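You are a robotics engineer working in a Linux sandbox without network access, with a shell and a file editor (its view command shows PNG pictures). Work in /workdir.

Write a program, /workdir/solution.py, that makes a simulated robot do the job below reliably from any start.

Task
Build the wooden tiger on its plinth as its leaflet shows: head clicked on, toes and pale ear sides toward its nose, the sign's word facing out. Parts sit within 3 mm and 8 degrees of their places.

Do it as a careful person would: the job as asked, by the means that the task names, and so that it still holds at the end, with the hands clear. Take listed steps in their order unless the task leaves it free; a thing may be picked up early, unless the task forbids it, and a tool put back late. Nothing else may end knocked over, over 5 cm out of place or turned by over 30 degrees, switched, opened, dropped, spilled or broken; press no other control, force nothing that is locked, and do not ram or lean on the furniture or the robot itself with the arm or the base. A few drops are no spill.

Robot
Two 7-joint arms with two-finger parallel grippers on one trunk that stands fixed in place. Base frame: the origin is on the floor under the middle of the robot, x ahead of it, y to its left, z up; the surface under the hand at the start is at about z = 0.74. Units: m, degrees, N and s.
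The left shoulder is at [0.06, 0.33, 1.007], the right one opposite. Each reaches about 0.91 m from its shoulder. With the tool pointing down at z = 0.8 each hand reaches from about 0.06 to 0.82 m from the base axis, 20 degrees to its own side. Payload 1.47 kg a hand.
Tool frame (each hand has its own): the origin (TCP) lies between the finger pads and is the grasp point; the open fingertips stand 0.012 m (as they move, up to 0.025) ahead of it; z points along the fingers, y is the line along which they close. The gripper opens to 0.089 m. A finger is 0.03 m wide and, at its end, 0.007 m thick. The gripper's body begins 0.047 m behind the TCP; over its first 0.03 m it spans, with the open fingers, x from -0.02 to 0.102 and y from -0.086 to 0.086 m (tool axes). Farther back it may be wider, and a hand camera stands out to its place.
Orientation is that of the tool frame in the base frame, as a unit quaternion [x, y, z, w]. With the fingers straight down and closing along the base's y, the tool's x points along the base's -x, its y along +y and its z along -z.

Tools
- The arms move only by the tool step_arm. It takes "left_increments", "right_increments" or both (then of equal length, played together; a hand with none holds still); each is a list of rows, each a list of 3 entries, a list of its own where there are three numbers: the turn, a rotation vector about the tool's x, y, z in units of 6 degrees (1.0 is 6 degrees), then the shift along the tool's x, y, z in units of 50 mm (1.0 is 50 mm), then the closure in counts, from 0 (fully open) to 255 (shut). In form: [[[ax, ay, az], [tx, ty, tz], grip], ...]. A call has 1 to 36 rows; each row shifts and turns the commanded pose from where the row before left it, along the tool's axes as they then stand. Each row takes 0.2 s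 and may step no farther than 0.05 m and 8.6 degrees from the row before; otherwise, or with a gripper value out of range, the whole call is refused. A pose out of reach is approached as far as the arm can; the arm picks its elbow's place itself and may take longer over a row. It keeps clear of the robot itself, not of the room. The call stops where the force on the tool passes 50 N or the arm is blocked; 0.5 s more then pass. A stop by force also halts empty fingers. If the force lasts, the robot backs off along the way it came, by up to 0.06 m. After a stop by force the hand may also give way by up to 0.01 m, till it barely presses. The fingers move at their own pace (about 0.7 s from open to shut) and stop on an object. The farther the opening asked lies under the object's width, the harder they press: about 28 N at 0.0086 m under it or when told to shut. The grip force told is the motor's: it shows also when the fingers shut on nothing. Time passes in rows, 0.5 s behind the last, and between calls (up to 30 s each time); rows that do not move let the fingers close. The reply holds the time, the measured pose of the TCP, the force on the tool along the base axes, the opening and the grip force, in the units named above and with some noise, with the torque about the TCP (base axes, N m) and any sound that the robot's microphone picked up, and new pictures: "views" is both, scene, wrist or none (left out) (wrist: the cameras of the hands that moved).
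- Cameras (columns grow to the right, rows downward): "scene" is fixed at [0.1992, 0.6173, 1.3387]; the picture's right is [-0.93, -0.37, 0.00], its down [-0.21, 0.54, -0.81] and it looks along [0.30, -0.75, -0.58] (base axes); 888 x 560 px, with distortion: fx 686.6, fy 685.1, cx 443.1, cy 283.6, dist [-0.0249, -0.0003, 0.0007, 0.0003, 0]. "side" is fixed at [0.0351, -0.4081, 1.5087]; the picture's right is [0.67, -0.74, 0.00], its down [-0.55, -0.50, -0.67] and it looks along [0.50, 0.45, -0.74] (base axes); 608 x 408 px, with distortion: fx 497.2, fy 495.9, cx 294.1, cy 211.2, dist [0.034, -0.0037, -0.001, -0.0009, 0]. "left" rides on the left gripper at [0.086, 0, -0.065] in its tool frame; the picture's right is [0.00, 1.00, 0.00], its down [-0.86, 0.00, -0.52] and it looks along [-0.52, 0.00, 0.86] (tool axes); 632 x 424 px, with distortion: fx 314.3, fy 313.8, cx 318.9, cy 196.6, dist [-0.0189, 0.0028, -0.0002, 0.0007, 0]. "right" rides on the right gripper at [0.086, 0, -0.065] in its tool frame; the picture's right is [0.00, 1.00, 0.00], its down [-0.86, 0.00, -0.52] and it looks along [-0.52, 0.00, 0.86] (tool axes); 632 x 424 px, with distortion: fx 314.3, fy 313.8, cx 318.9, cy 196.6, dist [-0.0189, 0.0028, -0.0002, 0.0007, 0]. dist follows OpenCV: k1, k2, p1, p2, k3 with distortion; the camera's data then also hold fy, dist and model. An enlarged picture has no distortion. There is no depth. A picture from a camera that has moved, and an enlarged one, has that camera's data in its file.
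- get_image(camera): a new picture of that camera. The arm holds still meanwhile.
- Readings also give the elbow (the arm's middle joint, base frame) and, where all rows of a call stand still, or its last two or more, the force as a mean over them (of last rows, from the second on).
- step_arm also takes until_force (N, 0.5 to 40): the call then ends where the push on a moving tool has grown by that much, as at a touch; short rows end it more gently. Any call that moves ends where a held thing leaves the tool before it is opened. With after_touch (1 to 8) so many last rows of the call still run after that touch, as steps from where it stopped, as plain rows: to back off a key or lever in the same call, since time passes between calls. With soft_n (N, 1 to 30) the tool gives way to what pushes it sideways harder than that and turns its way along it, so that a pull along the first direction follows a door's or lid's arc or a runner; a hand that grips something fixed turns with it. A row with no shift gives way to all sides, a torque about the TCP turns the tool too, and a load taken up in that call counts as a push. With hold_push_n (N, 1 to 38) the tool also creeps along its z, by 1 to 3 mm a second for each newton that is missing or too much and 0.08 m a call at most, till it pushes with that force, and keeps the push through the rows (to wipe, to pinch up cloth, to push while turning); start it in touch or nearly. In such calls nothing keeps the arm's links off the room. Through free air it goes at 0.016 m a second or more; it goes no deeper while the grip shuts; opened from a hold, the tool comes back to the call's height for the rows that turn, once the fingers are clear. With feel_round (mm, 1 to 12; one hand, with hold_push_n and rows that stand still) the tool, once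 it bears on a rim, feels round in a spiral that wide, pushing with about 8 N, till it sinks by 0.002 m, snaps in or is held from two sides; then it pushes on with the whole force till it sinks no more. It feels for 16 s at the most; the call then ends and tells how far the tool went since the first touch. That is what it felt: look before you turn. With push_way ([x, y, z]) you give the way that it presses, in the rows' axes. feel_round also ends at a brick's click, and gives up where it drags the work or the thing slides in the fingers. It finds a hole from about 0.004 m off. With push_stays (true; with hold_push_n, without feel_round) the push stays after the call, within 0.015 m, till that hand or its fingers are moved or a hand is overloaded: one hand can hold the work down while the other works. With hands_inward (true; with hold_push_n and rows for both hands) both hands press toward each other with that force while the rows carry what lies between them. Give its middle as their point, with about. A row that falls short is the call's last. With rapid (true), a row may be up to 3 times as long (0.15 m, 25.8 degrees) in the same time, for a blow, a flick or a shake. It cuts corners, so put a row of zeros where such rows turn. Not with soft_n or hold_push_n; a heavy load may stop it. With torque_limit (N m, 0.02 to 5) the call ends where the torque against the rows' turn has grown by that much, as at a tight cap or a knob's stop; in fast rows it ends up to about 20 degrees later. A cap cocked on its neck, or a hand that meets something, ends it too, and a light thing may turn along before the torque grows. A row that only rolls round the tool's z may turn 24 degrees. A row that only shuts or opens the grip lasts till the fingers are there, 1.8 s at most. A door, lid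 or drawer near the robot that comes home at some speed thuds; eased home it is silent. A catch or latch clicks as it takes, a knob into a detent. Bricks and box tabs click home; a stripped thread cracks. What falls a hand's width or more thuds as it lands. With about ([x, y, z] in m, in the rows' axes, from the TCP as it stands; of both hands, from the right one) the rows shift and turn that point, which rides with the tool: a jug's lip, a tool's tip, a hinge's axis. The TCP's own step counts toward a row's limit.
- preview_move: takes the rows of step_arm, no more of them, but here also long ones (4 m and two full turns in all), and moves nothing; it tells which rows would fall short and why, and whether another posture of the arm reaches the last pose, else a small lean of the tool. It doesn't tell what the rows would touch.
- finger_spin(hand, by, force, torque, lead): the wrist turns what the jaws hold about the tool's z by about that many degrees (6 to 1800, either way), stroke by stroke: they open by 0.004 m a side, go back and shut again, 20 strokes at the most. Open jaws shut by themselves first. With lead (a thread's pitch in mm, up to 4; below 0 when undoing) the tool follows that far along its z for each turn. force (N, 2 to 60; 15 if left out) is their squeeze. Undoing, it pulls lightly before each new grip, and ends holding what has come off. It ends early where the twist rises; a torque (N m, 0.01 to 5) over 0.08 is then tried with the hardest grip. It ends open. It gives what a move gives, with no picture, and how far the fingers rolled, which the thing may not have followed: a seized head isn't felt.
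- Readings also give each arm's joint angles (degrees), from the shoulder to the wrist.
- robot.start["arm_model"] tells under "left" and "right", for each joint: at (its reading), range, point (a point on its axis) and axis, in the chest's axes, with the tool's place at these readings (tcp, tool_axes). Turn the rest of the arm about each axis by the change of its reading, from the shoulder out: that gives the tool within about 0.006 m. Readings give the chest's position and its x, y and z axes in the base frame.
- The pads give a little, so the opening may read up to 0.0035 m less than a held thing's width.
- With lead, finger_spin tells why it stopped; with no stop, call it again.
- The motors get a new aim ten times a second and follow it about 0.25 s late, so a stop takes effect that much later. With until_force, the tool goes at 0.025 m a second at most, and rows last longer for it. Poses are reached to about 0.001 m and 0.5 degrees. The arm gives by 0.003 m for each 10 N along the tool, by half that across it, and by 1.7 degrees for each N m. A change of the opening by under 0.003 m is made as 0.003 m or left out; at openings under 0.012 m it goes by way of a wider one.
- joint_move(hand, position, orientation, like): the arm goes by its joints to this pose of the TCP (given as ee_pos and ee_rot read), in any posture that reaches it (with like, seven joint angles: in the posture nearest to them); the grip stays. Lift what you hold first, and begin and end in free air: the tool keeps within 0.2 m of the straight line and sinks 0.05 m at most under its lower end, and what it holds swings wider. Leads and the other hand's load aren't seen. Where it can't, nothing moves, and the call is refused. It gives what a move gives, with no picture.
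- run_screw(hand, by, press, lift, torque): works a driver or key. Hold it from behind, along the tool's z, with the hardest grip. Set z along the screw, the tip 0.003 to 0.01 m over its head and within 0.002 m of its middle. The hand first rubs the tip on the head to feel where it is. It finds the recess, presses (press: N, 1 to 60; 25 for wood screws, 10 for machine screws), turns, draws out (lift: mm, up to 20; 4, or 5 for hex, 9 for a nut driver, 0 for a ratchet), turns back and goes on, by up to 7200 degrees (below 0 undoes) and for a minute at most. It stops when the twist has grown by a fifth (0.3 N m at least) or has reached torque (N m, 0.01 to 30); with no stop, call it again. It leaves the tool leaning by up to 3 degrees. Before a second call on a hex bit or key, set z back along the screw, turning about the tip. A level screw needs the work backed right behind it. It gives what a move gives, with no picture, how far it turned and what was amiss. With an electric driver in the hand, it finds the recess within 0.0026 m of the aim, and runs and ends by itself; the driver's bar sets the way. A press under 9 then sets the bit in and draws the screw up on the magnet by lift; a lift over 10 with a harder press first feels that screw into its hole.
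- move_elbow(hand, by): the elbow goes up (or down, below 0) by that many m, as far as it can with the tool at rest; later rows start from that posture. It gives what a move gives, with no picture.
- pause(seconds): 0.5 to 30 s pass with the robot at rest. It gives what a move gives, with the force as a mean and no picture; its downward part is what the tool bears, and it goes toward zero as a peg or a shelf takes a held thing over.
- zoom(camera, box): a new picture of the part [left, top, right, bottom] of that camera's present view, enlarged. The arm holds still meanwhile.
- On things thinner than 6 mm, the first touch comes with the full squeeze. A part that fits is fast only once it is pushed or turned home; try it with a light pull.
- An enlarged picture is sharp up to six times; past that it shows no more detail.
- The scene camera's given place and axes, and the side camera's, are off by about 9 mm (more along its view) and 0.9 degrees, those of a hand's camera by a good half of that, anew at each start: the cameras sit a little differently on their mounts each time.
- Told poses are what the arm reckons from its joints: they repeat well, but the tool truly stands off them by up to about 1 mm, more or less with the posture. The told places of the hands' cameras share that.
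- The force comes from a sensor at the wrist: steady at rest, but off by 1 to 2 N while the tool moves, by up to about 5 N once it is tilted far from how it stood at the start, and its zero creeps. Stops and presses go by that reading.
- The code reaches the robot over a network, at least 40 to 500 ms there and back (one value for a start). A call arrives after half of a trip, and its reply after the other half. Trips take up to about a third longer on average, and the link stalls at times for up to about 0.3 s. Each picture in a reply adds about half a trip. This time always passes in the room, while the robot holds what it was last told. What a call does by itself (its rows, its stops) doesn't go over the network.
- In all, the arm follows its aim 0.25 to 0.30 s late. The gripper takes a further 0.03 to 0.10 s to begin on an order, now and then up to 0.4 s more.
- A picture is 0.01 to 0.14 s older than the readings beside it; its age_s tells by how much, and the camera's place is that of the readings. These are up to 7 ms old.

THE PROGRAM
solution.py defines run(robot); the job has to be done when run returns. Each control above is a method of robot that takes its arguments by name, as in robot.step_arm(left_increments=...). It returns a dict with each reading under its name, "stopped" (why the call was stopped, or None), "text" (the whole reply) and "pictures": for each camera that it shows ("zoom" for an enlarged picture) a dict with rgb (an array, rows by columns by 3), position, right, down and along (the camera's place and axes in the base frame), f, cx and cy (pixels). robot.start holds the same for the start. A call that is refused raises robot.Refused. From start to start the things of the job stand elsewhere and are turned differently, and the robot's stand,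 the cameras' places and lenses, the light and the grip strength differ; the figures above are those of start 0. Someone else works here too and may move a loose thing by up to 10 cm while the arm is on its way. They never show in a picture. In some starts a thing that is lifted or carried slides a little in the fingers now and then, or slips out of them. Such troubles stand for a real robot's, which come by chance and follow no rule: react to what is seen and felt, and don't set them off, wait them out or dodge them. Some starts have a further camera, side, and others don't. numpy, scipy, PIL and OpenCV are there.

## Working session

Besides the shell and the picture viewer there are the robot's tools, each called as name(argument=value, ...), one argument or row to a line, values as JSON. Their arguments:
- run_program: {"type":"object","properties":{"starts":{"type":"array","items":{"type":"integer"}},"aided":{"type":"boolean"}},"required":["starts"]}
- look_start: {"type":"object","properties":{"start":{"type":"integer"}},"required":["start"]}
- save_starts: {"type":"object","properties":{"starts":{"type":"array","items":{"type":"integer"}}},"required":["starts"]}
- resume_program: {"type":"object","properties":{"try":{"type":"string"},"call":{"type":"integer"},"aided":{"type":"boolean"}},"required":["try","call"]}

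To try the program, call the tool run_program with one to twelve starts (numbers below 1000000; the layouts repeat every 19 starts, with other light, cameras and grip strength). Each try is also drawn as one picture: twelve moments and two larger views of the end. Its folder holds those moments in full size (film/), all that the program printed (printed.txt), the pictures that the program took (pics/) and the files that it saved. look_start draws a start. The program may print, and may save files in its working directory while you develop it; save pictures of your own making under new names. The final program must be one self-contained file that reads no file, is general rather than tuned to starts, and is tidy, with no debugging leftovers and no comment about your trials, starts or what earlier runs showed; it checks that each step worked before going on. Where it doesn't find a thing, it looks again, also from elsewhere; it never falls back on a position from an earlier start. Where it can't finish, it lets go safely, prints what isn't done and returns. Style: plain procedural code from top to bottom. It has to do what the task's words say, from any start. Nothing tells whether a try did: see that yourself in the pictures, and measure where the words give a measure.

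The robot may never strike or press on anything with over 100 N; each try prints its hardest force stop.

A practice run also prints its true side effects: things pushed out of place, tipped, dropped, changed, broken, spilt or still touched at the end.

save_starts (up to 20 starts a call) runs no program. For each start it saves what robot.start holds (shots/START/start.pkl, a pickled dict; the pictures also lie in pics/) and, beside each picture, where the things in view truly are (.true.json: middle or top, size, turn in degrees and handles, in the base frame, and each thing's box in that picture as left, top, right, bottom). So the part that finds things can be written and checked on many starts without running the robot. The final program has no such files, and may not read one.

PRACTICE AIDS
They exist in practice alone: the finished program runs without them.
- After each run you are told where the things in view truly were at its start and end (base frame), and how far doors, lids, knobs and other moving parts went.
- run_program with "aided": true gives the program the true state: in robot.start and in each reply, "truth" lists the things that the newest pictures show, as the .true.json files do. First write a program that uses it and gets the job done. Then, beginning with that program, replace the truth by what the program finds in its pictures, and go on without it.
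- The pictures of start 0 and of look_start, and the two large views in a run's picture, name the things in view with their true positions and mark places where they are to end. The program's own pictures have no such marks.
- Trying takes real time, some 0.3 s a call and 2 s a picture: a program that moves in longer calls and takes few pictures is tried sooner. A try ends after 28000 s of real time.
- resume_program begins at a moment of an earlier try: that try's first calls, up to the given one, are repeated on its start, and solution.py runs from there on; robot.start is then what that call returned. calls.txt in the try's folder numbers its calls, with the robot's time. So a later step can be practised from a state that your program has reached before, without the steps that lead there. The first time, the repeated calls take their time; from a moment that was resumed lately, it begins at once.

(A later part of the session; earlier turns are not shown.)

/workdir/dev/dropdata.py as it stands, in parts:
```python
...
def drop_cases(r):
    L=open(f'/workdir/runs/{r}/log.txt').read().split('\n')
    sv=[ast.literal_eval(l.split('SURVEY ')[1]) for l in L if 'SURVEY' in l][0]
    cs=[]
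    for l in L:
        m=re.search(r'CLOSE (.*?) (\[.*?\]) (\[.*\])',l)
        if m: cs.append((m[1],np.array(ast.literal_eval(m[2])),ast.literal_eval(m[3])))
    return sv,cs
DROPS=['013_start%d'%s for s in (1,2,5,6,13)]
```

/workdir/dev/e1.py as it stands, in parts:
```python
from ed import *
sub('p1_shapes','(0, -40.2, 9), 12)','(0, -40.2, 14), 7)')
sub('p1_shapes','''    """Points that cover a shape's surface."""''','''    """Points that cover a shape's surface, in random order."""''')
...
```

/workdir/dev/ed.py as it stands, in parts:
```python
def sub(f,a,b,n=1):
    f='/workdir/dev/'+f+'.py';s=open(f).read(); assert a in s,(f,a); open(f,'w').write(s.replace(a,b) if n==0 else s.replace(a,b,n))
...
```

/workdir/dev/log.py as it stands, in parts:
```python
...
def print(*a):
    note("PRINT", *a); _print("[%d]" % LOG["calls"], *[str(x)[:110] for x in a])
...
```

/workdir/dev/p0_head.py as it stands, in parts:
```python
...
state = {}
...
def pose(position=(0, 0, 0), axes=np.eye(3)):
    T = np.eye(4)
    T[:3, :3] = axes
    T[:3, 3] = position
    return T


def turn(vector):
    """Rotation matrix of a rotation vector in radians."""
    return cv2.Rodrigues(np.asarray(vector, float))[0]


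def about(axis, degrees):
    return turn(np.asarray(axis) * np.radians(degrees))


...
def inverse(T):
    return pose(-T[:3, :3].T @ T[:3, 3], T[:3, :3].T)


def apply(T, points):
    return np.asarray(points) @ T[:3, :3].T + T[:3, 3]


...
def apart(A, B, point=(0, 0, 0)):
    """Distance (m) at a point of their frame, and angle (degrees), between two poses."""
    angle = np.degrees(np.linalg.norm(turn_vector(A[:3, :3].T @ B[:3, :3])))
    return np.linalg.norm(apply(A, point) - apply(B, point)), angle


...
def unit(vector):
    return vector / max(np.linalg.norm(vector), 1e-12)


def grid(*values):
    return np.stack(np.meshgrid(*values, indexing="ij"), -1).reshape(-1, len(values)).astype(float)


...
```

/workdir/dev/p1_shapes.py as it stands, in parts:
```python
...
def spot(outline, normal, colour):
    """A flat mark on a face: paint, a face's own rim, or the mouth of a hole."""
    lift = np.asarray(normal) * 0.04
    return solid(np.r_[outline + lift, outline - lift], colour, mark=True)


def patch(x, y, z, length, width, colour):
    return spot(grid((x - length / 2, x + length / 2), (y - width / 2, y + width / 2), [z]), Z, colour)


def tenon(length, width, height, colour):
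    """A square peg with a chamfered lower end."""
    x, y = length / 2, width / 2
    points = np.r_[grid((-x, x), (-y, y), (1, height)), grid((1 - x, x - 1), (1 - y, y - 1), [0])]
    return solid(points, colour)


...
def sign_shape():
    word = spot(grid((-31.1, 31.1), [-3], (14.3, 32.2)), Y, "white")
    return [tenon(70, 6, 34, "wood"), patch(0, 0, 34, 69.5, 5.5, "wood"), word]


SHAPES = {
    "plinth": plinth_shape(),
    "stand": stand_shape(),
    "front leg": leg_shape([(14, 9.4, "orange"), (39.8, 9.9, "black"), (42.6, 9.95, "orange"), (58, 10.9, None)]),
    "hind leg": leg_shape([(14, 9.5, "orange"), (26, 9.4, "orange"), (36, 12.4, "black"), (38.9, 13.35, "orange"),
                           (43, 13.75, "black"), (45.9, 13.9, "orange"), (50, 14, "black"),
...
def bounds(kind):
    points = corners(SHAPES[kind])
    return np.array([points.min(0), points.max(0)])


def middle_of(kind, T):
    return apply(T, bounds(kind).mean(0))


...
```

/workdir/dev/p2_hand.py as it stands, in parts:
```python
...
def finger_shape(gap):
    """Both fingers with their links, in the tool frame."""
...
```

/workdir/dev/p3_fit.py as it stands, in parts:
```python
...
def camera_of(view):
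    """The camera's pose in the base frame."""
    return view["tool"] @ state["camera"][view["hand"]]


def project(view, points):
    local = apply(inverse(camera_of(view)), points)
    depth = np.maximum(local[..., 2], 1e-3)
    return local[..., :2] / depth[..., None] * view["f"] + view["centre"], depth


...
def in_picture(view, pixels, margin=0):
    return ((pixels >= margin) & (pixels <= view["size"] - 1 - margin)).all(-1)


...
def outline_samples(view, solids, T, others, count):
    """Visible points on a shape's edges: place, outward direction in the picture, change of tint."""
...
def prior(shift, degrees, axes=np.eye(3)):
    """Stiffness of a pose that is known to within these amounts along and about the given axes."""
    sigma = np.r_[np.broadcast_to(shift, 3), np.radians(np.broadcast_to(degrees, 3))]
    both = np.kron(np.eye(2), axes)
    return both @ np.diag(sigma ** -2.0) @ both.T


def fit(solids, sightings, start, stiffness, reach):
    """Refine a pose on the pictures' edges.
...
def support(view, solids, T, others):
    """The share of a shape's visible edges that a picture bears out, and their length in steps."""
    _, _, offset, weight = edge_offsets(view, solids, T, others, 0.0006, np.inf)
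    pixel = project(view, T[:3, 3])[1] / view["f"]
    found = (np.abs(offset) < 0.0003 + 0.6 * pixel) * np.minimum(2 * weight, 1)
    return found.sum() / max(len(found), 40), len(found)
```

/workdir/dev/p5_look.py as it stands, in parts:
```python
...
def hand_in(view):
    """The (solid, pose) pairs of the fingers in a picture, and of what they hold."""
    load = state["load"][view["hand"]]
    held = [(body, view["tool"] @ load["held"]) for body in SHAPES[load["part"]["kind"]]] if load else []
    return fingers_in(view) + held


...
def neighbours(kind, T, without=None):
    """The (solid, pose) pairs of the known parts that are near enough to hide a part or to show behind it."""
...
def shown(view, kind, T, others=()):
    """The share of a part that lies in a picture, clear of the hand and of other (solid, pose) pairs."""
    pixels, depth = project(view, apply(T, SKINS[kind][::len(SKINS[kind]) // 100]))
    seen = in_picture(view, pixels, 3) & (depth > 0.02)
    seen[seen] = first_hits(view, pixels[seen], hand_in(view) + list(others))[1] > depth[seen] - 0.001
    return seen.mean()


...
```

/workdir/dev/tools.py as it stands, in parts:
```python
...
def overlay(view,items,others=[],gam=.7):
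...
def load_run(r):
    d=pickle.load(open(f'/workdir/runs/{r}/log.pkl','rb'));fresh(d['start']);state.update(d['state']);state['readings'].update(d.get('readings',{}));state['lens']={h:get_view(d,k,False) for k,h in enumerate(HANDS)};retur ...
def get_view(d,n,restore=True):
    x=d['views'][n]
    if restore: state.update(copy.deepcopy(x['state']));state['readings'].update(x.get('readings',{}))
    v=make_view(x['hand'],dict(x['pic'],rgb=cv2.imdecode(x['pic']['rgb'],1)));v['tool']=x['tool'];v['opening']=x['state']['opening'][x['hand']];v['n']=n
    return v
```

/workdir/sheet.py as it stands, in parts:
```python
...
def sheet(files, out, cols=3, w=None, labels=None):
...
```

```bash
cd /workdir && cat dev/p8_build.py
```

```text
# ---------------------------------------------------------------- handling

def look_in_hand(hand, reach):
    """Measure how the held part sits in the fingers, where it may have slid or swung. Tells whether it shows."""
    load = state["load"][hand]
    kind, T = load["part"]["kind"], tool(hand) @ load["held"]
    view = snap(hand, np.r_[outline_of(kind, T), outline_of(kind, shifted(T, -reach * Z))])
    others, down = fingers_in(view) + neighbours(kind, T), -view["tool"][2, :3] * (1, 0, 1)
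    stiffness, pads = prior((0.003, 0.0005, 0.003), (1.5, 5, 4)), (fingertip(load["width"]) - 0.006) * Z

    def fitted(drop, swing):
        start = nudged(load["held"], np.r_[drop * down, np.radians(swing) * Y], pads)
        held = fit(SHAPES[kind], [(view, view["tool"], others)], start, stiffness, reach)
        return held, support(view, SHAPES[kind], view["tool"] @ held, others)[0]
    held, share = first_good(fitted(drop, swing) for swing in (0, -15, 15, -35, 35) for drop in (0, 0.008))
    if share > 0.55:
        load["held"] = held
    return share > 0.55


def take(hand, part, grasp, way, others=()):
    """Close the fingers on a part, coming at it against the direction way and steering by pictures."""
    kind, views = part["kind"], []
    set_fingers(hand, grasp["opening"])
    outside = shifted(part["pose"] @ grasp["tool"], way * STAND_OFF)
    travel(hand, outside)
    try:
        for reach in (0.006, 0.002):
            views.append(snap(hand, outline_of(kind, part["pose"])))
            part["pose"] = measure(part, views, reach, sink=0.004 if others else 0.0015, others=others)
            G = part["pose"] @ grasp["tool"]
            G = shifted(G, max(0, 0.0015 - clearance(finger_shape(grasp["width"]), G, np.zeros((0, 3)))) * Z)
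            if len(views) == 1:
                outside = shifted(G, way * STAND_OFF)
                slide(hand, shifted(G, way * 0.045))
            if apart(tool(hand), G)[0] > 0.0008:
                slide(hand, G, 0.005, until_force=7)
        held = inverse(tool(hand)) @ part["pose"]
        gap = set_fingers(hand, 0)
        if not -0.0055 < gap - grasp["width"] < 0.003:
            raise Mishap(f"the fingers did not close on the {kind} as they should")
    except Mishap:
        grasp["cost"] += 1
        set_fingers(hand, grasp["opening"])
        slide(hand, outside, 0.02)
        raise
    held = shifted(held, -(held @ grasp["tool"])[1, 3] * Y)
    state["load"][hand] = {"part": part, "held": held, "width": gap, "opening": grasp["opening"], "misses": 0}
    part["pose"] = None


def let_go(hand, way):
    """Open the fingers and back off along a direction."""
    load, state["load"][hand] = state["load"][hand], None
    set_fingers(hand, load["opening"])
    slide(hand, shifted(tool(hand), way * STAND_OFF), 0.02)


def present_grasp(hand):
    load = state["load"][hand]
    return {"tool": inverse(load["held"]), "width": load["width"], "opening": load["opening"], "fits": True}


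def set_aside(hand):
    """Put the held part down on a free piece of the table."""
    load = state["load"][hand]
    part = load["part"]
    T = plan_setting_down(hand, present_grasp(hand), part["kind"])
    if T is None:
        raise Mishap(f"there is no free place for the {part['kind']}")
    park(other(hand))
    travel(hand, shifted(T, 0.04 * Z) @ inverse(load["held"]))
    look_in_hand(hand, 0.005)
    slide(hand, shifted(T, 0.025 * Z) @ inverse(load["held"]), 0.01)
    slide(hand, shifted(T, -0.01 * Z) @ inverse(load["held"]), 0.0015, touch=True, until_force=4)
    part["pose"] = T
    let_go(hand, Z)
    part["pose"] = measure(part, [snap(hand, outline_of(part["kind"], T))], 0.006)


def pass_over(giver, goal):
    """Pass the held part to the other hand, in a grasp that suits its goal. Tells whether there was a way to."""
    taker, load = other(giver), state["load"][giver]
    part = load["part"]
    for _ in range(3):
        plan = plan_passing(part["kind"], [(0, (giver, present_grasp(giver)))], goal)
        if plan is None:
            return False
        *_, grasp, T = plan
        planned = load["held"]
        park(taker)
        travel(giver, T @ inverse(planned))
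        if not look_in_hand(giver, 0.005):
            return False
        if passing_cost(part["kind"], present_grasp(giver), grasp) < np.inf and apart(planned, load["held"])[1] < 10:
            break
    part["pose"] = tool(giver) @ load["held"]
    try:
        take(taker, part, grasp, -(part["pose"] @ grasp["tool"])[:3, 2],
             [(body, tool(giver)) for body in PALM + finger_shape(load["width"])])
    finally:
        part["pose"] = None
    let_go(giver, -tool(giver)[:3, 2])
    return True


# ---------------------------------------------------------------- building

# Where to tap for a hole, in two rounds: at its measured place and close round it, then farther out.
TAPS = (np.r_[[0 * Z], ring(0.0008, 0)[[0, 12, 4, 16, 8, 20]]], np.r_[[0 * Z], ring(0.0015, 0)[1::2]])


def goal_of(step):
    _, host, place, _ = STEPS[step]
    return part_called(host)["pose"] @ pose(np.array(place) / 1000)


def built(step):
    return next((part for part in state["parts"] if part["step"] == step), None)


def in_place(step, T):
    distance, angle = apart(T, goal_of(step), bounds(STEPS[step][0]).mean(0))
    return distance < 0.003 and (lean(T[:3, 2]) if step == RUFF else angle) < 7


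def suits(hand, step):
    """Whether a hand can put its part in place as it holds it now."""
    grasp, goal = present_grasp(hand), goal_of(step)
    return slant(grasp, goal) < 52 and station(STEPS[step][0], goal, None)(hand, grasp) < np.inf


def sighting_place(hand, G, host):
    """A tool pose near G from which the held part hides little of the part that is to take it."""
    kind, points = host["kind"], thinned(obstacles())
    others, near = neighbours(kind, host["pose"], host), posture(hand, G)
    options = []
    for shift in grid((-0.12, -0.08, -0.04, 0, 0.04), (-0.12, -0.06, 0, 0.06, 0.12), (0.01, 0.04, 0.07)):
        spot = shifted(G, about(Z, heading(G[:3, 0])) @ shift)
        seen = shown(planned_view(hand, spot), kind, host["pose"], others)
        options.append((2 * np.linalg.norm(shift) - np.sqrt(seen), spot))

    def further(spot):
        angles = posture(hand, spot, near)
        return np.inf if angles is None else 60 * max(0, 0.02 - swing_clearance(hand, angles, angles, points))
    return next((spot for _, spot in cheapest(options, further)), G)


def settle(hand, T):
    """Move the held part to a pose, and on till its foot stands truly there."""
    held = state["load"][hand]["held"]
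    for _ in range(4):
        slide(hand, T @ inverse(held), 0.003)
        if np.linalg.norm(((tool(hand) @ held) - T)[:2, 3]) < 0.00025:
            break


def press(hand, force):
    """Push straight down up to a force, then take the load off the arm. Tells whether something clicked."""
    reply = slide(hand, shifted(tool(hand), -(0.0004 * force + 0.004) * Z), 0.001, touch=True, until_force=force)
    return bool(reply.get("heard"))


def push_home(hand, step, taps):
    """Lower the held part into its place, tapping round for it where it lands on the rim. Tells whether it went in."""
    goal, held, depth = goal_of(step), state["load"][hand]["held"], STEPS[step][3] / 1000
    height, inside = depth, depth - (0.0017 if step == HEAD else 0.0035)
    for offset in taps:
        aim = goal @ pose(offset)
        settle(hand, shifted(aim, (max(height, depth) + 0.002) * Z))
        slide(hand, shifted(aim, -0.003 * Z) @ inverse(held), 0.0007, touch=True, until_force=4)
        height = (tool(hand) @ held - goal)[2, 3]
        if height < inside:
            if height > 0.001 and step != HEAD:
                press(hand, 8)
            return step == HEAD or (tool(hand) @ held - goal)[2, 3] < 0.003
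    return False


def click_head(hand):
    """Press the head on with the shut fingertips, which does not depend on how firmly the pads hold."""
    head = part_called("head")
    across = head["pose"][:3, :3] @ X * np.sign(tool(hand)[:3, 0] @ head["pose"][:3, 0])
    top = apply(head["pose"], (0, 0, bounds("head")[1, 2] + fingertip(0)))
    G = pose(top, downward(heading(across)))
    travel(hand, shifted(G, 0.05 * Z))
    set_fingers(hand, 0)
    slide(hand, shifted(G, 0.006 * Z), 0.01)
    slide(hand, shifted(G, -0.006 * Z), 0.001, touch=True, until_force=4)
    clicked = press(hand, 30)
    slide(hand, shifted(G, 0.06 * Z), 0.01)
    set_fingers(hand, OPEN)
    return clicked


def mount(hand, step):
    """Put the held part in its place, and see that it sits there."""
    kind, host_kind, _, depth = STEPS[step]
    load, host, views = state["load"][hand], part_called(host_kind), []
    part = load["part"]

    def over(height):
        return shifted(goal_of(step), (depth / 1000 + height) * Z) @ inverse(load["held"])
    park(other(hand))
    travel(hand, sighting_place(hand, over(0.02), host))
    for reach in (0.006, 0.003):
        if not look_in_hand(hand, reach) or not suits(hand, step):
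            load["misses"] += 1
            return
        views.insert(0, snap(hand, outline_of(host_kind, host["pose"])))
        set_pose(host, measure(host, views, reach, tilt=0.5))
        if len(views) == 1:
            travel(hand, over(0.012))
    if not push_home(hand, step, TAPS[load["misses"] % 2]):
        load["misses"] += 1
        slide(hand, over(0.02), 0.005)
        return
    clicked = step == HEAD and press(hand, 22)
    part["pose"] = goal_of(step)
    let_go(hand, Z)
    if step == HEAD and not clicked:
        part["pose"] = measure(part, [snap(hand, outline_of(kind, part["pose"]))], 0.008, sink=0.008)
        clicked = click_head(hand)
        part["pose"] = goal_of(step)
    part["pose"] = measure(part, [snap(hand, outline_of(kind, part["pose"]))], 0.004, sink=0.003)
    if not clicked and not in_place(step, part["pose"]):
        raise Mishap(f"the {kind} does not sit in its place")
    part["step"] = step
    set_pose(part, part["pose"])


def fetch(step):
    """Pick up the part for a step."""
    kind, goal = STEPS[step][0], goal_of(step)
    plans = [(plan, part) for part in state["parts"] if part["kind"] == kind and part["step"] is None
             and part["pose"] is not None and (plan := plan_transfer(part, goal))]
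    if not plans:
        raise Mishap(f"there is no way to take up the {kind}")
    (_, hand, grasp), part = min(plans, key=lambda pair: pair[0][0])
    park(other(hand))
    take(hand, part, grasp, Z)
    slide(hand, shifted(tool(hand), 0.03 * Z), 0.01)


def advance(step):
    """Do the next thing that a step needs."""
    hand = next((hand for hand in HANDS if state["load"][hand]), None)
    load = state["load"].get(hand)
    if load is None:
        fetch(step)
    elif load["part"]["kind"] != STEPS[step][0] or load["misses"] > 3:
        set_aside(hand)
    elif suits(hand, step):
        mount(hand, step)
    elif not (look_in_hand(hand, 0.005) and pass_over(hand, goal_of(step))):
        set_aside(hand)


def confirm(part):
    """Look whether a part is still where it was and faces the same way. Forget its place if it has gone."""
    kind, T = part["kind"], part["pose"]
    view = None if T is None else look_at(kind, T, part)
    if view is not None:
        ways = (0, 180) if kind in ("ear", "sign") else (0,)
        fits = [refit(kind, T @ pose(axes=about(Z, yaw)), [view], 0.005, part, 0.002) for yaw in ways]
        T, share, _ = max(fits, key=lambda found: (found[1] - 0.45) * found[2])
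        if kind != "plinth" and (share < GOOD_FIT or part["step"] is not None and not sits(part["step"], T)):
            part["step"] = None
        set_pose(part, T if share >= GOOD_FIT else None)


def sits(step, T):
    """Whether a part is on the tiger, as far as a look from afar can tell."""
    distance, angle = apart(T, built(step)["pose"], bounds(STEPS[step][0]).mean(0))
    return distance < 0.007 and (step == RUFF or angle < 9)


def inspect():
    """Look over the tiger, but for the parts that later ones hold down."""
    for step in reversed(range(len(STEPS))):
        if built(step) and not (step in LEGS and built(BODY) or step in (BODY, RUFF) and built(HEAD)):
            confirm(built(step))


def take_stock():
    """Find out where every part is, and look again from elsewhere for those that are missing."""
    for hand in HANDS:
        if tool(hand)[2, 3] < 1.0:
            slide(hand, raised(tool(hand), 1.0))
    for variant in range(3):
        views, fresh = survey(variant), not state["calibrated"]
        state["calibrated"] = state["calibrated"] or set_up_cameras(views)
        if state["calibrated"]:
            map_clutter(views)
            if variant == 0 and not fresh:
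                for part in state["parts"]:
                    if part["step"] is None:
                        confirm(part)
                inspect()
            find_parts(views, usual=fresh)
            map_clutter(views)
        if not missing():
            break


def next_step():
    """The first step that is still to do and has its part at hand, or None. The head and all under it come first."""
    for step, (kind, *_) in enumerate(STEPS):
        if not built(step):
            loose = [part for part in state["parts"] if part["kind"] == kind and part["step"] is None]
            if len(loose) > len(missing([kind])) and not missing(["plinth"]):
                return step
            if step <= HEAD:
                break
    return None


def begin(robot):
    start = robot.start
    state.update(
        robot=robot, readings=dict(start), table=0.74, clutter=np.zeros((0, 3)), calibrated=False, mishaps=0,
        chest=pose(start["chest position"], np.transpose(start["chest axes"])),
        arm={hand: {key: np.array(value, float) for key, value in start["arm_model"][hand].items()} for hand in HANDS},
        camera=dict.fromkeys(HANDS, CAMERA), offset=dict.fromkeys(HANDS, np.eye(4)), opening=dict.fromkeys(HANDS, OPEN),
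        counts=dict.fromkeys(HANDS, 0), load=dict.fromkeys(HANDS),
        parts=[{"kind": kind, "pose": None, "step": None} for kind in ["plinth", "stand"] + [step[0] for step in STEPS]])
    state["lens"] = {hand: make_view(hand, start["pictures"][hand]) for hand in HANDS}


def finish():
    """Put down what the hands still hold, take them clear and say what is not done."""
    for hand in HANDS:
        try:
            if state["load"][hand]:
                set_aside(hand)
            park(hand)
        except Mishap as what:
            print(f"At the end, {what}.")
    undone = [STEPS[step][0] for step in range(len(STEPS)) if not built(step)]
    print(f"Not put on: {', '.join(undone)}." if undone else "The tiger is built.")


def run(robot):
    begin(robot)
    unsure = True
    for _ in range(70):
        try:
            if unsure:
                take_stock()
                unsure = False
            if next_step() is None:
                break
            advance(next_step())
            if next_step() is None:
                inspect()
                unsure = bool(missing())
        except Mishap as what:
            print(f"Taking stock, since {what}.")
            unsure, state["mishaps"] = True, state["mishaps"] + 1
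            if state["mishaps"] > 4:
                break
    finish()
```

```bash
cd /workdir && cat dev/log.py dev/env.py dev/tools.py dev/v.py dev/drop.py dev/dropdata.py dev/t_plan.py dev/ed.py
```

```text
# ======== practice logging only
import pickle, time, copy, traceback
LOG = dict(events=[], views=[], lines=[], calls=0, t0=time.time())
def note(*a):
    LOG["lines"].append("[%d %.0fs] " % (LOG["calls"], state["readings"]["time"]) + " ".join(str(x) for x in a))
def f1(v, n=1): return "(" + " ".join("%.*f" % (n, x) for x in np.ravel(v)) + ")"
def dd(A, B, kind=None):
    m = bounds(kind).mean(0) if kind else np.zeros(3)
    return f1((apply(B, m) - apply(A, m)) * 1e3) + f1(np.degrees(turn_vector(B[:3, :3] @ A[:3, :3].T)))
def frozen():
    return copy.deepcopy({k: v for k, v in state.items() if k not in ("robot", "readings", "lens", "clutter", "bare")})
def wrapped(name):
    def deco(w):
        orig = globals()[name]
        globals()[name] = lambda *a, **k: w(orig, *a, **k)
    return deco
@wrapped("call")
def _(o, name, **k):
    try: r = o(name, **k)
    except Exception as e: note("REFUSED", name, k if name != "step_arm" else "", [f1(reading(h, "joint angles"), 0) for h in HANDS], e); raise
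    LOG["calls"] += 1
    if r.get("truth"): LOG["truth"] = r["truth"]
    if name == "step_arm":
        h = "left" if "left_increments" in k else "right"
        opt = {a[:7]: b for a, b in k.items() if "incr" not in a and a != "push_way"}
        if opt and opt != {"until_f": 7} or r["stopped"] or r.get("heard"):
            extra = [l for l in r["text"].split("\n") if not l.startswith(("time", "left", "right", "chest", "stopped in"))]
            note("   ", h[0], opt, "rel", f1((tool(h)[:3, 3] - LOG.get("home", 0)) * 1e3), "F", f1(reading(h, "ft_force")), f1(reading(h, "torque"), 2), "gap", r[h + "_finger_gap"], "TOUCH" if "as much as was asked" in (r["stopped"] or "") else (r["stopped"] or "")[17:120], extra or "")
    elif r.get("stopped") or r.get("heard"): note("STOP", name, r["stopped"], r.get("heard"), [f1(tool(h)[:3, 3] * 1e3, 0) for h in HANDS])
    return r
@wrapped("make_view")
def _(o, hand, picture):
    v = o(hand, picture); v["n"] = len(LOG["views"])
    LOG["views"].append(dict(hand=hand, pic=dict(picture, rgb=cv2.imencode(".png", picture["rgb"])[1]), state=frozen(), readings={k: v for k, v in state["readings"].items() if k.startswith(("left", "right", "time"))}, call=LOG["calls"], view=v, truth=LOG.get("truth")))
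    return v
@wrapped("refit")
def _(o, kind, T, views, reach, *a, **k):
    r = o(kind, T, views, reach, *a, **k)
    LOG["events"].append(("refit", kind, T, [v["n"] for v in views], reach, r))
    if not LOG.get("quiet"): note("  refit", kind, [v["n"] for v in views], dd(T, r[0], kind), "%.2f %d" % r[1:])
    return r
@wrapped("identify")
def _(o, guesses):
    n, before = len(LOG["events"]), len(missing()); LOG["quiet"] = True
    try: o(guesses)
    finally: LOG["quiet"] = False
    E = LOG["events"][n:]
    if E:
        best = max(E[-2:], key=lambda e: (e[5][1] - .45) * e[5][2]); rivals = [e for e in E if e[1] != best[1] or apart(e[5][0], best[5][0])[1] > 15 and best[1] != "ruff"]
        rv = max(rivals, key=lambda e: (e[5][1] - .45) * e[5][2]) if rivals else None
        note("identify", best[1], best[3], len(E) - 1, f1(middle_of(best[1], best[5][0]) * 1e3, 0), "yaw %.0f" % heading(best[5][0][:3, 0]), "%.2f %d" % best[5][1:], "rival %s %.2f %d" % (rv[1], *rv[5][1:]) if rv else "", "OK" if len(missing()) < before else "rejected")
@wrapped("set_up_cameras")
def _(o, views):
    LOG["quiet"] = True; r = o(views); LOG["quiet"] = False
    note("cameras", r, "table %.1f" % (state["table"] * 1e3)); return r
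@wrapped("support")
def _(o, *a):
    LOG["support"] = o(*a); return LOG["support"]
@wrapped("look_in_hand")
def _(o, hand, *a):
    L = state["load"][hand]; A = L["held"]
    try: return o(hand, *a)
    finally: note("  in hand", [len(LOG["views"]) - 1], dd(A, L["held"], L["part"]["kind"]), "%.2f %d" % LOG["support"])
@wrapped("take")
def _(o, hand, part, grasp, *a):
    note("take", hand, part["kind"], f1(grasp["tool"][:3, 3] * 1e3, 0), "slant %.0f" % slant(grasp, part["pose"]), "cost %.1f" % grasp["cost"])
    o(hand, part, grasp, *a); note("  gap %.1f of %.1f" % (state["opening"][hand] * 1e3, grasp["width"] * 1e3))
@wrapped("push_home")
def _(o, hand, step, *a):
    home = goal_of(step) @ inverse(state["load"][hand]["held"]); note("push", STEPS[step][0], "home", f1(home[:3, 3] * 1e3)); LOG["home"] = home[:3, 3]
    r = o(hand, step, *a); note("  pushed", STEPS[step][0], dd(home, tool(hand))); return r
@wrapped("mount")
def _(o, hand, step):
    o(hand, step); G = goal_of(step); p = built(step)
    if p: note("MOUNTED", step, STEPS[step][0], dd(np.eye(4), inverse(G) @ p["pose"], p["kind"]))
@wrapped("set_aside")
def _(o, hand): note("SET ASIDE", hand); o(hand)
@wrapped("pass_over")
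def _(o, hand, goal): note("PASS", hand); r = o(hand, goal); note("  passed", r); return r
@wrapped("plan_transfer")
def _(o, part, goal):
    t = time.process_time(); r = o(part, goal); note("  plan", part["kind"], r and "%.1f" % r[0], "cpu %.0f" % (time.process_time() - t)); return r
@wrapped("find_way")
def _(o, hand, goal):
    r = o(hand, goal)
    if r[0] < 0.015: note("  tight way", hand, "%.0f" % (r[0] * 1e3))
    return r
_print = print
def print(*a):
    note("PRINT", *a); _print("[%d]" % LOG["calls"], *[str(x)[:110] for x in a])
@wrapped("run")
def _(o, robot):
    try: o(robot)
    except Exception: note(traceback.format_exc()); _print(traceback.format_exc()[-400:])
    finally:
        for v in LOG["views"]: v["tool"] = v.pop("view")["tool"]
        open("log.txt", "w").write("\n".join(LOG["lines"]) + "\n")
        pickle.dump(dict(readings={k: v for k, v in state["readings"].items() if k.startswith(("left", "right", "time"))}, views=LOG["views"], events=LOG["events"], state=dict(frozen(), clutter=state["clutter"], bare=state.get("bare")), start={k: v for k, v in robot.start.items() if k != "pictures"}), open("log.pkl", "wb"))
        _print("built", sum(p["step"] is not None for p in state["parts"]), "calls", LOG["calls"], "cpu %.0f" % time.process_time())
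import pickle,sys,os,time
MODS=globals().get('MODS',sorted(f[:-3] for f in os.listdir('/workdir/dev') if f[0]=='p' and f[1].isdigit()))
for f in MODS: exec(compile(open(f'/workdir/dev/{f}.py').read(),f+'.py','exec'))
exec(open('/workdir/dev/tools.py').read())
NAMES={'tiger plinth':'plinth','front leg':'front leg','hind leg':'hind leg','tiger body':'body','neck ruff':'ruff','tiger head':'head','tiger ear':'ear','tiger tail':'tail','name sign':'sign','parts stand':'stand'}
KINDS=('plinth','stand','front leg','front leg','hind leg','hind leg','body','ruff','head','ear','ear','tail','sign')
def tpose(t):
    k=NAMES[t['name']];R=about(Z,t['yaw']);b=bounds(k).mean(0);c=np.array(t['centre'])
    return pose(np.r_[(c-R@b)[:2],t['foot_top_z'][0]],R)
def fresh(st):
    state.clear()
    state.update(readings=dict(st),offset={h:np.eye(4) for h in HANDS},counts={h:0 for h in HANDS},opening={h:.0889 for h in HANDS},camera={h:CAMERA.copy() for h in HANDS},
      load={h:None for h in HANDS},table=.74,mishaps=0,parts=[dict(kind=k,pose=None,step=None) for k in KINDS],clutter=np.zeros((0,3)),chest=pose(st['chest position'],np.array(st['chest axes']).T),
      arm={h:{k:np.array(v,float) for k,v in st['arm_model'][h].items()} for h in HANDS})
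def survey_data(s):
    d=loadshots('006_start%d'%s);fresh(d['start'])
    V=[dict(make_view(x['hand'],x['pic']),tag=x['tag']) for x in d['shots'] if x['tag']=='survey']
    state['lens']={v['hand']:{k:v[k] for k in('hand','f','centre','size')} for v in V}
    T={}
    for t in d['start']['truth']+sum([x['truth'] for x in d['shots']],[]):
        if t['name'] in NAMES: T[(t['name'],tuple(np.round(t['centre'],2)))]=t
    return V,list(T.values())
STARTS=[0,1,2,3,4,5,7,9,10,13,14,17]
import pickle,sys,os,time,glob,copy
sys.path.insert(0,'/workdir')
from sheet import sheet
import truth as TR
np.set_printoptions(precision=2,suppress=True,linewidth=170)
def rgb_of(view,gam=.7): return (255*(np.clip(view['smooth'],0,255)/255.)**gam).astype('u1').copy()
def overlay(view,items,others=[],gam=.7):
    im=rgb_of(view,gam)
    for solids,T in items:
        pl,ways,off,w=edge_offsets(view,solids,T,others,0.0008)
        px=project(view,pl)[0]
        for p,o,ww in zip(px,off,w):
            c=(0,255,0) if ww>.3 and abs(o)<.0003 else (255,0,255) if ww>.3 else (0,80,255)
            cv2.circle(im,tuple((p*16).astype(int)),14,c,-1,cv2.LINE_AA,4)
    return im
def loadshots(r): return pickle.load(open(f'/workdir/runs/{r}/shots.pkl','rb'))
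def desc(T): return np.r_[T[:3,3]*1e3,Rotation.from_matrix(T[:3,:3]).as_euler('ZYX',degrees=True)]
def topmap(extra=None,scale=400):
    im=np.zeros((int(1.0*scale),int(1.3*scale),3),'u1')+30
    def put(P,col):
        for p in P[np.argsort(P[:,2])]:
            cv2.circle(im,(int((.65-p[1])*scale),int((1.05-p[0])*scale)),2,col(p),-1)
    put(state['clutter'],lambda p:tuple(int(c) for c in cv2.applyColorMap(np.uint8([[np.clip((p[2]-.74)/.3*255,0,255)]]),cv2.COLORMAP_JET)[0,0][::-1]))
    for part in state['parts']:
        if part['pose'] is not None: put(apply(part['pose'],SKINS[part['kind']][::5]),lambda p:(230,230,230))
    return im
def load_run(r):
    d=pickle.load(open(f'/workdir/runs/{r}/log.pkl','rb'));fresh(d['start']);state.update(d['state']);state['readings'].update(d.get('readings',{}));state['lens']={h:get_view(d,k,False) for k,h in enumerate(HANDS)};return d
def get_view(d,n,restore=True):
    x=d['views'][n]
    if restore: state.update(copy.deepcopy(x['state']));state['readings'].update(x.get('readings',{}))
    v=make_view(x['hand'],dict(x['pic'],rgb=cv2.imdecode(x['pic']['rgb'],1)));v['tool']=x['tool'];v['opening']=x['state']['opening'][x['hand']];v['n']=n
    return v
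exec(open('/workdir/dev/env.py').read())
ims=[];lab=[]
for a in sys.argv[1:]:
    r,ns=a.split(':');d=load_run(r)
    for n in map(int,ns.split(',')):
        v=get_view(d,n)
        E=[e for e in d['events'] if e[3][-1]==n]
        L=state['load'][v['hand']]
        if E:
            e=max(E[-2:] if len(E)>8 else E,key=lambda e:e[5][1]);kind,T=e[1],e[5][0]
            wo=[p for p in state['parts'] if p['kind']==kind and p['pose'] is not None and apart(p['pose'],T)[0]<.02]
            ims.append(overlay(v,[(shape_of(kind),T)],hand_in(v)+neighbours(kind,T,wo[0] if wo else None)));lab.append('%s %d %s %.2f'%(r,n,kind,e[5][1]))
        elif L and v['f']>400:
            nx=d['views'][min(n+1,len(d['views'])-1)]['state']['load'][v['hand']] or L
            ims.append(overlay(v,[(SHAPES[L['part']['kind']],v['tool']@nx['held'])],fingers_in(v)));lab.append('%s %d held'%(r,n))
        else: ims.append(rgb_of(v));lab.append('%s %d'%(r,n))
sheet(ims,'/workdir/pics/a.png',3 if len(ims)>4 else 2,520 if len(ims)>4 else 632,lab)


def run(robot):
    begin(robot); take_stock()
    rng = np.random.default_rng(int(robot.start["left_ee_pos"][0] * 1e4) + int(part_called("plinth")["pose"][0, 3] * 1e3))
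    stand, plinth = part_called("stand")["pose"], part_called("plinth")["pose"]
    P = lambda k: [p for p in state["parts"] if p["kind"] == k]
    jobs = [(P("sign")[0], None), (P("ear")[0], None), (P("ear")[1], apply(plinth, (rng.uniform(-.08, .08), rng.uniform(-.05, .05), 0))),
            (P("front leg")[0], apply(plinth, (-.07, rng.uniform(-.05, .05), 0))), (P("hind leg")[0], apply(plinth, (.08, rng.uniform(-.06, .06), 0))),
            (P("ruff")[0], apply(stand, (.075, rng.uniform(-.04, .04), 0))), (P("head")[0], None)]
    for part, to in jobs:
        try:
            rest = station(part["kind"], part["pose"], part)
            _, (hand, grasp) = cheapest(upright_grasps(part["kind"], part["pose"], HANDS), lambda o: rest(*o))[0]
            park(other(hand)); take(hand, part, grasp, Z)
            slide(hand, shifted(tool(hand), rng.uniform(.06, .11) * Z))
            G = shifted(tool(hand), np.r_[rng.uniform(-.012, .012, 2), 0] if to is None else (to - tool(hand)[:3, 3]) * (1, 1, 0))
            G[:3, :3] = G[:3, :3] @ about(X, rng.uniform(-14, 14)) @ about(Y, rng.uniform(-14, 14))
            travel(hand, G); let_go(hand, Z)
        except (Mishap, IndexError) as e:
            note("drop failed", part["kind"], e); state["load"][hand] = None; set_fingers(hand, OPEN); slide(hand, raised(tool(hand), 1.0)); part["pose"] = None
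    n = len(LOG["views"]); views = survey(0); map_clutter(views); note("SURVEY", list(range(n, len(LOG["views"]))))
    T = {(t["name"], tuple(np.round(t["centre"], 2))): t for v in LOG["views"][n:] for t in v["truth"]}
    names = {'front leg':'front leg','hind leg':'hind leg','neck ruff':'ruff','tiger head':'head','tiger ear':'ear','name sign':'sign'}
    for t in T.values():
        k = names.get(t["name"]); c = np.array(t["centre"])
        if k and not any(p["pose"] is not None and np.linalg.norm(middle_of(p["kind"], p["pose"]) - c) < .008 for p in state["parts"]):
            hand = "left" if c[1] > 0 else "right"; got = []
            for yaw in (0, 100, -100, 50, -50, 150):
                axes = downward(yaw); G = pose(c - apply(pose(axes=axes) @ CAMERA, about(X, 6) @ Z * .29), axes)
                if len(got) < 2 and posture(hand, G) is not None and swing_clearance(hand, posture(hand, G), posture(hand, G), thinned(obstacles())) > .025:
                    try:
                        park(other(hand)); travel(hand, G); r = np.linalg.norm(np.diff(bounds(k), axis=0)) / 2 + .012
                        got.append(snap(hand, c + grid(*[(-r, r)] * 2, [0]))["n"])
                    except Mishap as e: note(e)
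            note("CLOSE", k, c.tolist(), got)
import ast,re
def drop_cases(r):
    L=open(f'/workdir/runs/{r}/log.txt').read().split('\n')
    sv=[ast.literal_eval(l.split('SURVEY ')[1]) for l in L if 'SURVEY' in l][0]
    cs=[]
    for l in L:
        m=re.search(r'CLOSE (.*?) (\[.*?\]) (\[.*\])',l)
        if m: cs.append((m[1],np.array(ast.literal_eval(m[2])),ast.literal_eval(m[3])))
    return sv,cs
DROPS=['013_start%d'%s for s in (1,2,5,6,13)]
exec(open('/workdir/dev/env.py').read())
res=pickle.load(open('/workdir/keep/surv.pkl','rb'))
for s in [int(a) for a in sys.argv[1:]] or STARTS:
    V,T=survey_data(s);state['camera']=res[s]['camera'];state['table']=res[s]['table']
    state['parts']=[dict(kind=p['kind'],pose=p['pose'],step=None) for p in res[s]['parts']]
    old=pickle.load(open('/tmp/found%d.pkl'%s,'rb'))[0]
    state['parts'].append(dict([p for p in old['parts'] if p['kind']=='tail'][0],step=None))
    p=state['parts'][-1];p['pose']=refit('tail',p['pose'],sorted(V,key=lambda v:shown(v,'tail',p['pose'])/project(v,p['pose'][:3,3])[1])[-3:],.005,p)[0]
    map_clutter(V);o=[];t0=time.time()
    for i,(kind,*_) in enumerate(STEPS):
        goal=goal_of(i);best=None
        for p in state['parts']:
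            if p['kind']==kind and p['step'] is None:
                t=time.time();pl=plan_transfer(p,goal);t=time.time()-t
                if best is None or pl and (best[0] is None or pl[0]<best[0][0]): best=(pl,p,t)
        pl,p,t=best
        o.append('%s:'%kind[:2]+('NONE' if pl is None else '%.1f%s%s%s'%(pl[0],pl[1][0],'','/%d'%slant(pl[2],p['pose']) if slant(pl[2],p['pose'])>6 else ''))+('(%ds)'%t if t>2 else ''))
        p['pose'],p['step']=goal,i
    print(s,'%ds'%(time.time()-t0),' '.join(o),flush=True)
def sub(f,a,b,n=1):
    f='/workdir/dev/'+f+'.py';s=open(f).read(); assert a in s,(f,a); open(f,'w').write(s.replace(a,b) if n==0 else s.replace(a,b,n))
def redef(f,name,new):
    import re
    f='/workdir/dev/'+f+'.py';s=open(f).read();a=s.index('def '+name+'(')
    m=re.search(r'\n\n\n(?=\S)',s[a:]);b=a+m.start()+1 if m else len(s)
    open(f,'w').write(s[:a]+new.strip('\n')+'\n'+s[b:] if new else s[:a]+s[b+2:])
```

```bash
cd /workdir && cp -r dev keep/dev_ctx3 && cd dev && cat > /tmp/e.py <<'EOF'
from ed import *
sub('p1_shapes','''    return [tenon(70, 6, 34, "wood"), patch(0, 0, 34, 69.5, 5.5, "wood"), word]''',
'''    faces = [spot(grid((-34.8, 34.8), [y], (1, 33.8)), Y, "wood") for y in (-2.98, 2.98)]
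    return [tenon(70, 6, 34, "wood"), patch(0, 0, 34, 69.5, 5.5, "wood"), word] + faces''')
EOF
python /tmp/e.py 2>&1 | tail -1; PYTHONPATH=. python /tmp/e.py; cat > q_search.py <<'EOF'


# ---------------------------------------------------------------- finding a part that has fallen

SIGHT = 0.29  # the usual distance of a close look
BINS = 12


def size_of(kind):
    return np.linalg.norm(np.diff(bounds(kind), axis=0))


@functools.cache
def silhouettes(kind):
    """A part's edges as seen from all sides: its axes, places (m) and normals as complex numbers, and length."""
    view = {"hand": "left", "tool": inverse(state["camera"]["left"]), "f": 60 / size_of(kind),
            "centre": np.full(2, 500), "size": np.full(2, 1000)}
    found = []
    for k in range(200):
        R = turn(X * np.arccos(0.995 - k / 100)) @ about(Z, 137.5 * k)
        T = pose(SIGHT * Z - R @ bounds(kind).mean(0), R)
        places, normals, _ = outline_samples(view, SHAPES[kind], T, [], np.inf)
        some = np.linspace(0, len(places) - 1, 64).astype(int)
        found.append((R, (places[:, :2] @ (1, 1j) * SIGHT / places[:, 2])[some], (normals @ (1, 1j))[some], len(places)))
    return found


def edge_maps(view, frame, cell, half, known):
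    """For each direction, how near each cell of a plane lies to a picture's edge that no known part explains."""
    steps = np.arange(-3 * half, 3 * half + 1) * cell / 3
    pixels = project(view, apply(frame, grid(steps, steps, [0])[:, [1, 0, 2]]))[0].reshape(len(steps), -1, 2)
    drawn = np.zeros(view["size"][::-1], np.uint8)
    for solids, T in known:
        placed = [(body, U) for others, U in known if others is not solids for body in others]
        places = outline_samples(view, solids, T, placed, np.inf)[0]
        for pixel, depth in zip(*project(view, places)):
            cv2.circle(drawn, pixel.round().astype(int).tolist(), int(0.001 * view["f"] / depth) + 1, 1, -1)
    new = in_picture(view, pixels, 3) & (cv2.remap(drawn, pixels.astype(np.float32), None, cv2.INTER_NEAREST) == 0)
    colour = cv2.GaussianBlur(cv2.remap(view["smooth"], pixels.astype(np.float32), None, cv2.INTER_LINEAR), (0, 0), 0.8)
    slopes = cv2.Sobel(colour, -1, 1, 0) + 1j * cv2.Sobel(colour, -1, 0, 1)
    double = (slopes ** 2).sum(2)
    strength = new * np.clip((np.sqrt(np.abs(double) / (colour.sum(2) + 30)) - 0.7) / 1.5, 0, 1)
    maps = []
    for k in range(BINS):
        aligned = np.clip((np.cos(np.angle(double) - 2 * np.pi * k / BINS) - 0.6) / 0.3, 0, 1)
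        spread = cv2.dilate((strength * aligned).astype(np.float32), cv2.getStructuringElement(cv2.MORPH_ELLIPSE, (9, 9)))
        maps.append(cv2.GaussianBlur(spread, (0, 0), 2)[::3, ::3])
    return (np.array(maps) * 255).astype(np.uint8)


def rough_poses(kind, view, centre, radius, count=60):
    """Poses, turned in any way and within radius of a point, at which a part's edges match a picture's."""
    origin = camera_of(view)[:3, 3]
    frame = pose(centre, Rotation.align_vectors([centre - origin, camera_of(view)[:3, 0]], [Z, X], [np.inf, 1])[0].as_matrix())
    cell = max(size_of(kind) / 60, 0.0008)
    own, span = int(0.55 * size_of(kind) / cell), int(radius / cell)
    known = [(SHAPES[part["kind"]], part["pose"]) for part in state["parts"] if part["pose"] is not None
             and shown(view, part["kind"], part["pose"]) > 0]
    maps = edge_maps(view, frame, cell, own + span, known + [(finger_shape(view["opening"]), view["tool"])])
    windows = np.lib.stride_tricks.sliding_window_view(maps, (2 * span + 1, 2 * span + 1), (1, 2))
    found = []
    for (R, places, normals, length), roll in itertools.product(silhouettes(kind), np.radians(range(0, 360, 9))):
        cells = places * np.exp(1j * roll) / cell + own * (1 + 1j)
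        bins = np.round((np.angle(normals) + roll) / np.pi * BINS).astype(int) % BINS
        scores = windows[bins, cells.imag.round().astype(int), cells.real.round().astype(int)].sum(0, np.uint16)
        row, column = np.unravel_index(scores.argmax(), scores.shape)
        found.append(((scores.max() / 255 / len(bins) - 0.35) * np.sqrt(length), row - span, column - span, R, roll))
    poses = []
    for _, row, column, R, roll in sorted(found, key=lambda match: -match[0]):
        middle = apply(frame, (column * cell, row * cell, 0))
        axes = turn(np.cross(frame[:3, 2], unit(middle - origin))) @ frame[:3, :3] @ turn(roll * Z) @ R
        T = pose(middle - axes @ bounds(kind).mean(0), axes)
        if all(np.greater(apart(T, U, bounds(kind).mean(0)), (0.006, 20)).any() for U in poses):
            poses.append(T)
        if len(poses) == count:
            break
    return poses


def free_fit(kind, T, views, reach):
    """Fit a part that may lie in any way. Gives its merit, its pose and the pictures' mean support."""
    sightings = [(view, np.eye(4), hand_in(view) + neighbours(kind, T)) for view in views]
    T = fit(SHAPES[kind], sightings, T, prior(2 * reach, 3000 * reach), reach)
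    shares, lengths = np.transpose([support(view, SHAPES[kind], T, others) for view, _, others in sightings])
    return (shares - 0.45) @ lengths, T, shares.mean()
EOF
cat > t_search.py <<'EOF'
exec(open('/workdir/dev/env.py').read());exec(open('/workdir/dev/dropdata.py').read());exec(open('/workdir/dev/q_search.py').read())
ims=[];lab=[];rng=np.random.default_rng(0)
for r in [DROPS[int(a)] for a in sys.argv[2:]]:
    d=load_run(r);sv,cs=drop_cases(r)
    for kind,c,ns in cs:
        if len(ns)<2: continue
        V=[get_view(d,n) for n in ns];t0=time.time()
        cen=c+rng.uniform(-.008,.008,3)
        P=rough_poses(kind,V[0],cen,.025);t1=time.time()
        F=[free_fit(kind,T,V[:1],.003)+(i,) for i,T in enumerate(P)];F.sort(key=lambda f:-f[0]);t2=time.time()
        print(r,kind,ns,'%.0f %.0f'%(t1-t0,t2-t1),[(int(f[0]),round(f[2],2),f[3]) for f in F[:4]],np.round((middle_of(kind,F[0][1])-c)*1e3,1),flush=True)
        ims.append(overlay(V[0],[(SHAPES[kind],F[0][1])],hand_in(V[0])+neighbours(kind,F[0][1])));lab.append('%s %s %d %.2f'%(r[4:],kind,ns[0],F[0][2]))
sheet(ims,'/workdir/pics/%s.png'%sys.argv[1],5,330,lab)
EOF
export OMP_NUM_THREADS=1 OPENBLAS_NUM_THREADS=1; (python t_search.py a 0 1 2 > /tmp/a.txt 2>&1 & python t_search.py b 3 4 > /tmp/b.txt 2>&1; wait); sed 's/np.float64//g' /tmp/a.txt /tmp/b.txt; grep -c faces p1_shapes.py
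```

```text
ModuleNotFoundError: No module named 'ed'
013_start1 front leg [45, 46] 1 2 [(194, (0.93), 0), (192, (0.92), 9), (148, (0.89), 6), (147, (0.88), 3)] [-0.6  0.6 -0.1]
013_start1 hind leg [47, 48] 1 2 [(260, (0.94), 31), (260, (0.94), 1), (226, (0.89), 2), (217, (0.89), 3)] [-0.1  0.6 -0.5]
013_start1 ruff [49, 50] 1 1 [(163, (0.93), 8), (162, (0.94), 24), (162, (0.94), 16), (162, (0.94), 0)] [ 2.4 -0.8  1.3]
013_start1 ear [51, 52] 1 1 [(130, (0.9), 6), (127, (0.89), 0), (122, (0.88), 1), (122, (0.88), 4)] [ 1.8 -0.9  0.1]
013_start1 ear [53, 54] 1 1 [(66, (0.95), 7), (66, (0.95), 6), (57, (0.96), 16), (54, (0.75), 4)] [ 0.8 -0.   1.7]
013_start1 sign [55, 56] 1 2 [(186, (0.98), 44), (183, (0.97), 1), (154, (0.9), 13), (133, (0.97), 9)] [-1.1 -0.3 -2.4]
013_start1 head [57, 58] 1 2 [(177, (0.95), 7), (174, (0.95), 0), (95, (0.72), 6), (84, (0.73), 2)] [-0.1 -0.2 -2.8]
013_start2 front leg [45, 46] 0 2 [(135, (0.86), 1), (117, (0.83), 16), (92, (0.75), 5), (92, (0.73), 0)] [0.1 0.6 1.7]
013_start2 hind leg [47, 48] 0 3 [(258, (0.97), 23), (232, (0.91), 0), (226, (0.9), 1), (172, (0.77), 7)] [ 0.1 -0.8 -0.3]
013_start2 ruff [49, 50] 1 1 [(154, (0.95), 20), (153, (0.95), 8), (153, (0.95), 10), (153, (0.95), 11)] [-1.   1.7  1.5]
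013_start2 ear [51, 52] 1 1 [(81, (0.88), 2), (81, (0.88), 59), (81, (0.87), 3), (80, (0.87), 6)] [-1.6  0.7 -2.4]
013_start2 ear [53, 54] 1 1 [(79, (0.79), 0), (62, (0.76), 1), (60, (0.8), 16), (54, (0.78), 7)] [-0.8 -0.1  0.1]
013_start2 sign [55, 56] 0 2 [(198, (0.8), 5), (143, (0.64), 4), (122, (0.66), 7), (114, (0.7), 30)] [-0.5  0.3 -0.5]
013_start2 head [57, 58] 0 2 [(195, (0.98), 1), (195, (0.98), 0), (88, (0.8), 9), (82, (0.75), 20)] [-1.9  0.  -2.9]
013_start5 front leg [45, 46] 0 2 [(159, (0.9), 25), (159, (0.89), 1), (158, (0.89), 3), (157, (0.89), 2)] [ 1.1 -0.1  1.4]
013_start5 hind leg [47, 48] 0 3 [(249, (0.94), 0), (205, (0.84), 26), (204, (0.84), 1), (196, (0.87), 4)] [ 1.4 -0.7  0.4]
013_start5 hind leg [49, 50] 1 3 [(210, (0.88), 3), (208, (0.87), 2), (208, (0.88), 5), (204, (0.85), 1)] [-0.3 -0.9 -1.5]
013_start5 ruff [51, 52] 1 2 [(167, (0.94), 2), (167, (0.94), 21), (166, (0.93), 7), (166, (0.93), 6)] [0.7 1.2 1.8]
013_start5 ear [53, 54] 1 1 [(149, (0.98), 4), (148, (0.98), 17), (146, (0.97), 0), (145, (0.97), 6)] [-0.3  1.4 -1.5]
013_start5 ear [55, 56] 1 1 [(89, (0.76), 2), (88, (0.76), 6), (86, (0.75), 1), (85, (0.75), 4)] [ 1.5 -1.1  3.2]
013_start5 sign [57, 58] 0 2 [(396, (0.96), 0), (331, (0.97), 8), (177, (0.87), 23), (138, (0.89), 7)] [ 0.3  1.4 -0.7]
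013_start5 head [59, 60] 0 2 [(140, (0.97), 0), (87, (0.77), 13), (76, (0.77), 19), (74, (0.69), 33)] [ 0.2 -1.4 -0.8]
013_start6 front leg [45, 46] 1 2 [(148, (0.91), 0), (98, (0.79), 8), (92, (0.77), 19), (88, (0.73), 1)] [-0.8  1.2  0.4]
013_start6 hind leg [47, 48] 1 3 [(206, (0.92), 9), (122, (0.72), 1), (122, (0.71), 11), (120, (0.72), 3)] [ 0.7 -0.  -0.5]
013_start6 ruff [49, 50] 1 2 [(159, (0.91), 2), (159, (0.91), 6), (159, (0.91), 17), (158, (0.9), 10)] [0.6 0.6 3. ]
013_start6 ear [51, 52] 1 1 [(36, (0.7), 13), (31, (0.66), 49), (30, (0.63), 1), (29, (0.71), 6)] [ 2.4 -1.7 -2.5]
013_start6 ear [53, 54] 1 1 [(71, (0.82), 4), (62, (0.77), 1), (55, (0.74), 2), (52, (0.72), 25)] [-1.6 -0.8 -2.9]
013_start6 sign [55, 56] 1 2 [(229, (0.77), 1), (187, (0.74), 0), (168, (0.76), 30), (162, (0.91), 41)] [-0.6 -0.6 -2. ]
013_start6 head [57, 58] 1 1 [(258, (1.0), 0), (257, (1.0), 1), (67, (0.73), 48), (65, (0.7), 41)] [ 0.2 -0.8 -2.1]
013_start13 front leg [45, 46] 0 2 [(182, (0.93), 0), (182, (0.93), 3), (180, (0.92), 16), (168, (0.89), 25)] [0.4 0.7 0.4]
013_start13 hind leg [47, 48] 0 2 [(250, (0.95), 1), (245, (0.92), 0), (244, (0.92), 11), (185, (0.83), 14)] [-0.9 -0.2 -1.3]
013_start13 ruff [49, 50] 1 1 [(146, (0.92), 25), (145, (0.92), 2), (144, (0.92), 20), (144, (0.92), 22)] [-0.7  0.8  1.4]
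013_start13 ear [51, 52] 1 1 [(71, (0.76), 1), (63, (0.8), 0), (63, (0.8), 7), (62, (0.74), 3)] [-0.6 -0.5 -1.9]
013_start13 ear [53, 54] 1 1 [(115, (0.88), 8), (113, (0.86), 3), (103, (0.85), 5), (100, (0.87), 0)] [ 0.4  0.2 -0.3]
013_start13 sign [55, 56] 0 2 [(225, (0.85), 9), (215, (0.73), 0), (196, (0.8), 2), (146, (0.71), 17)] [ 0.  -0.   0.2]
013_start13 head [57, 58] 0 2 [(157, (0.95), 1), (157, (0.95), 0), (116, (0.81), 27), (84, (0.72), 15)] [-1.6  0.2 -2.7]
2
```

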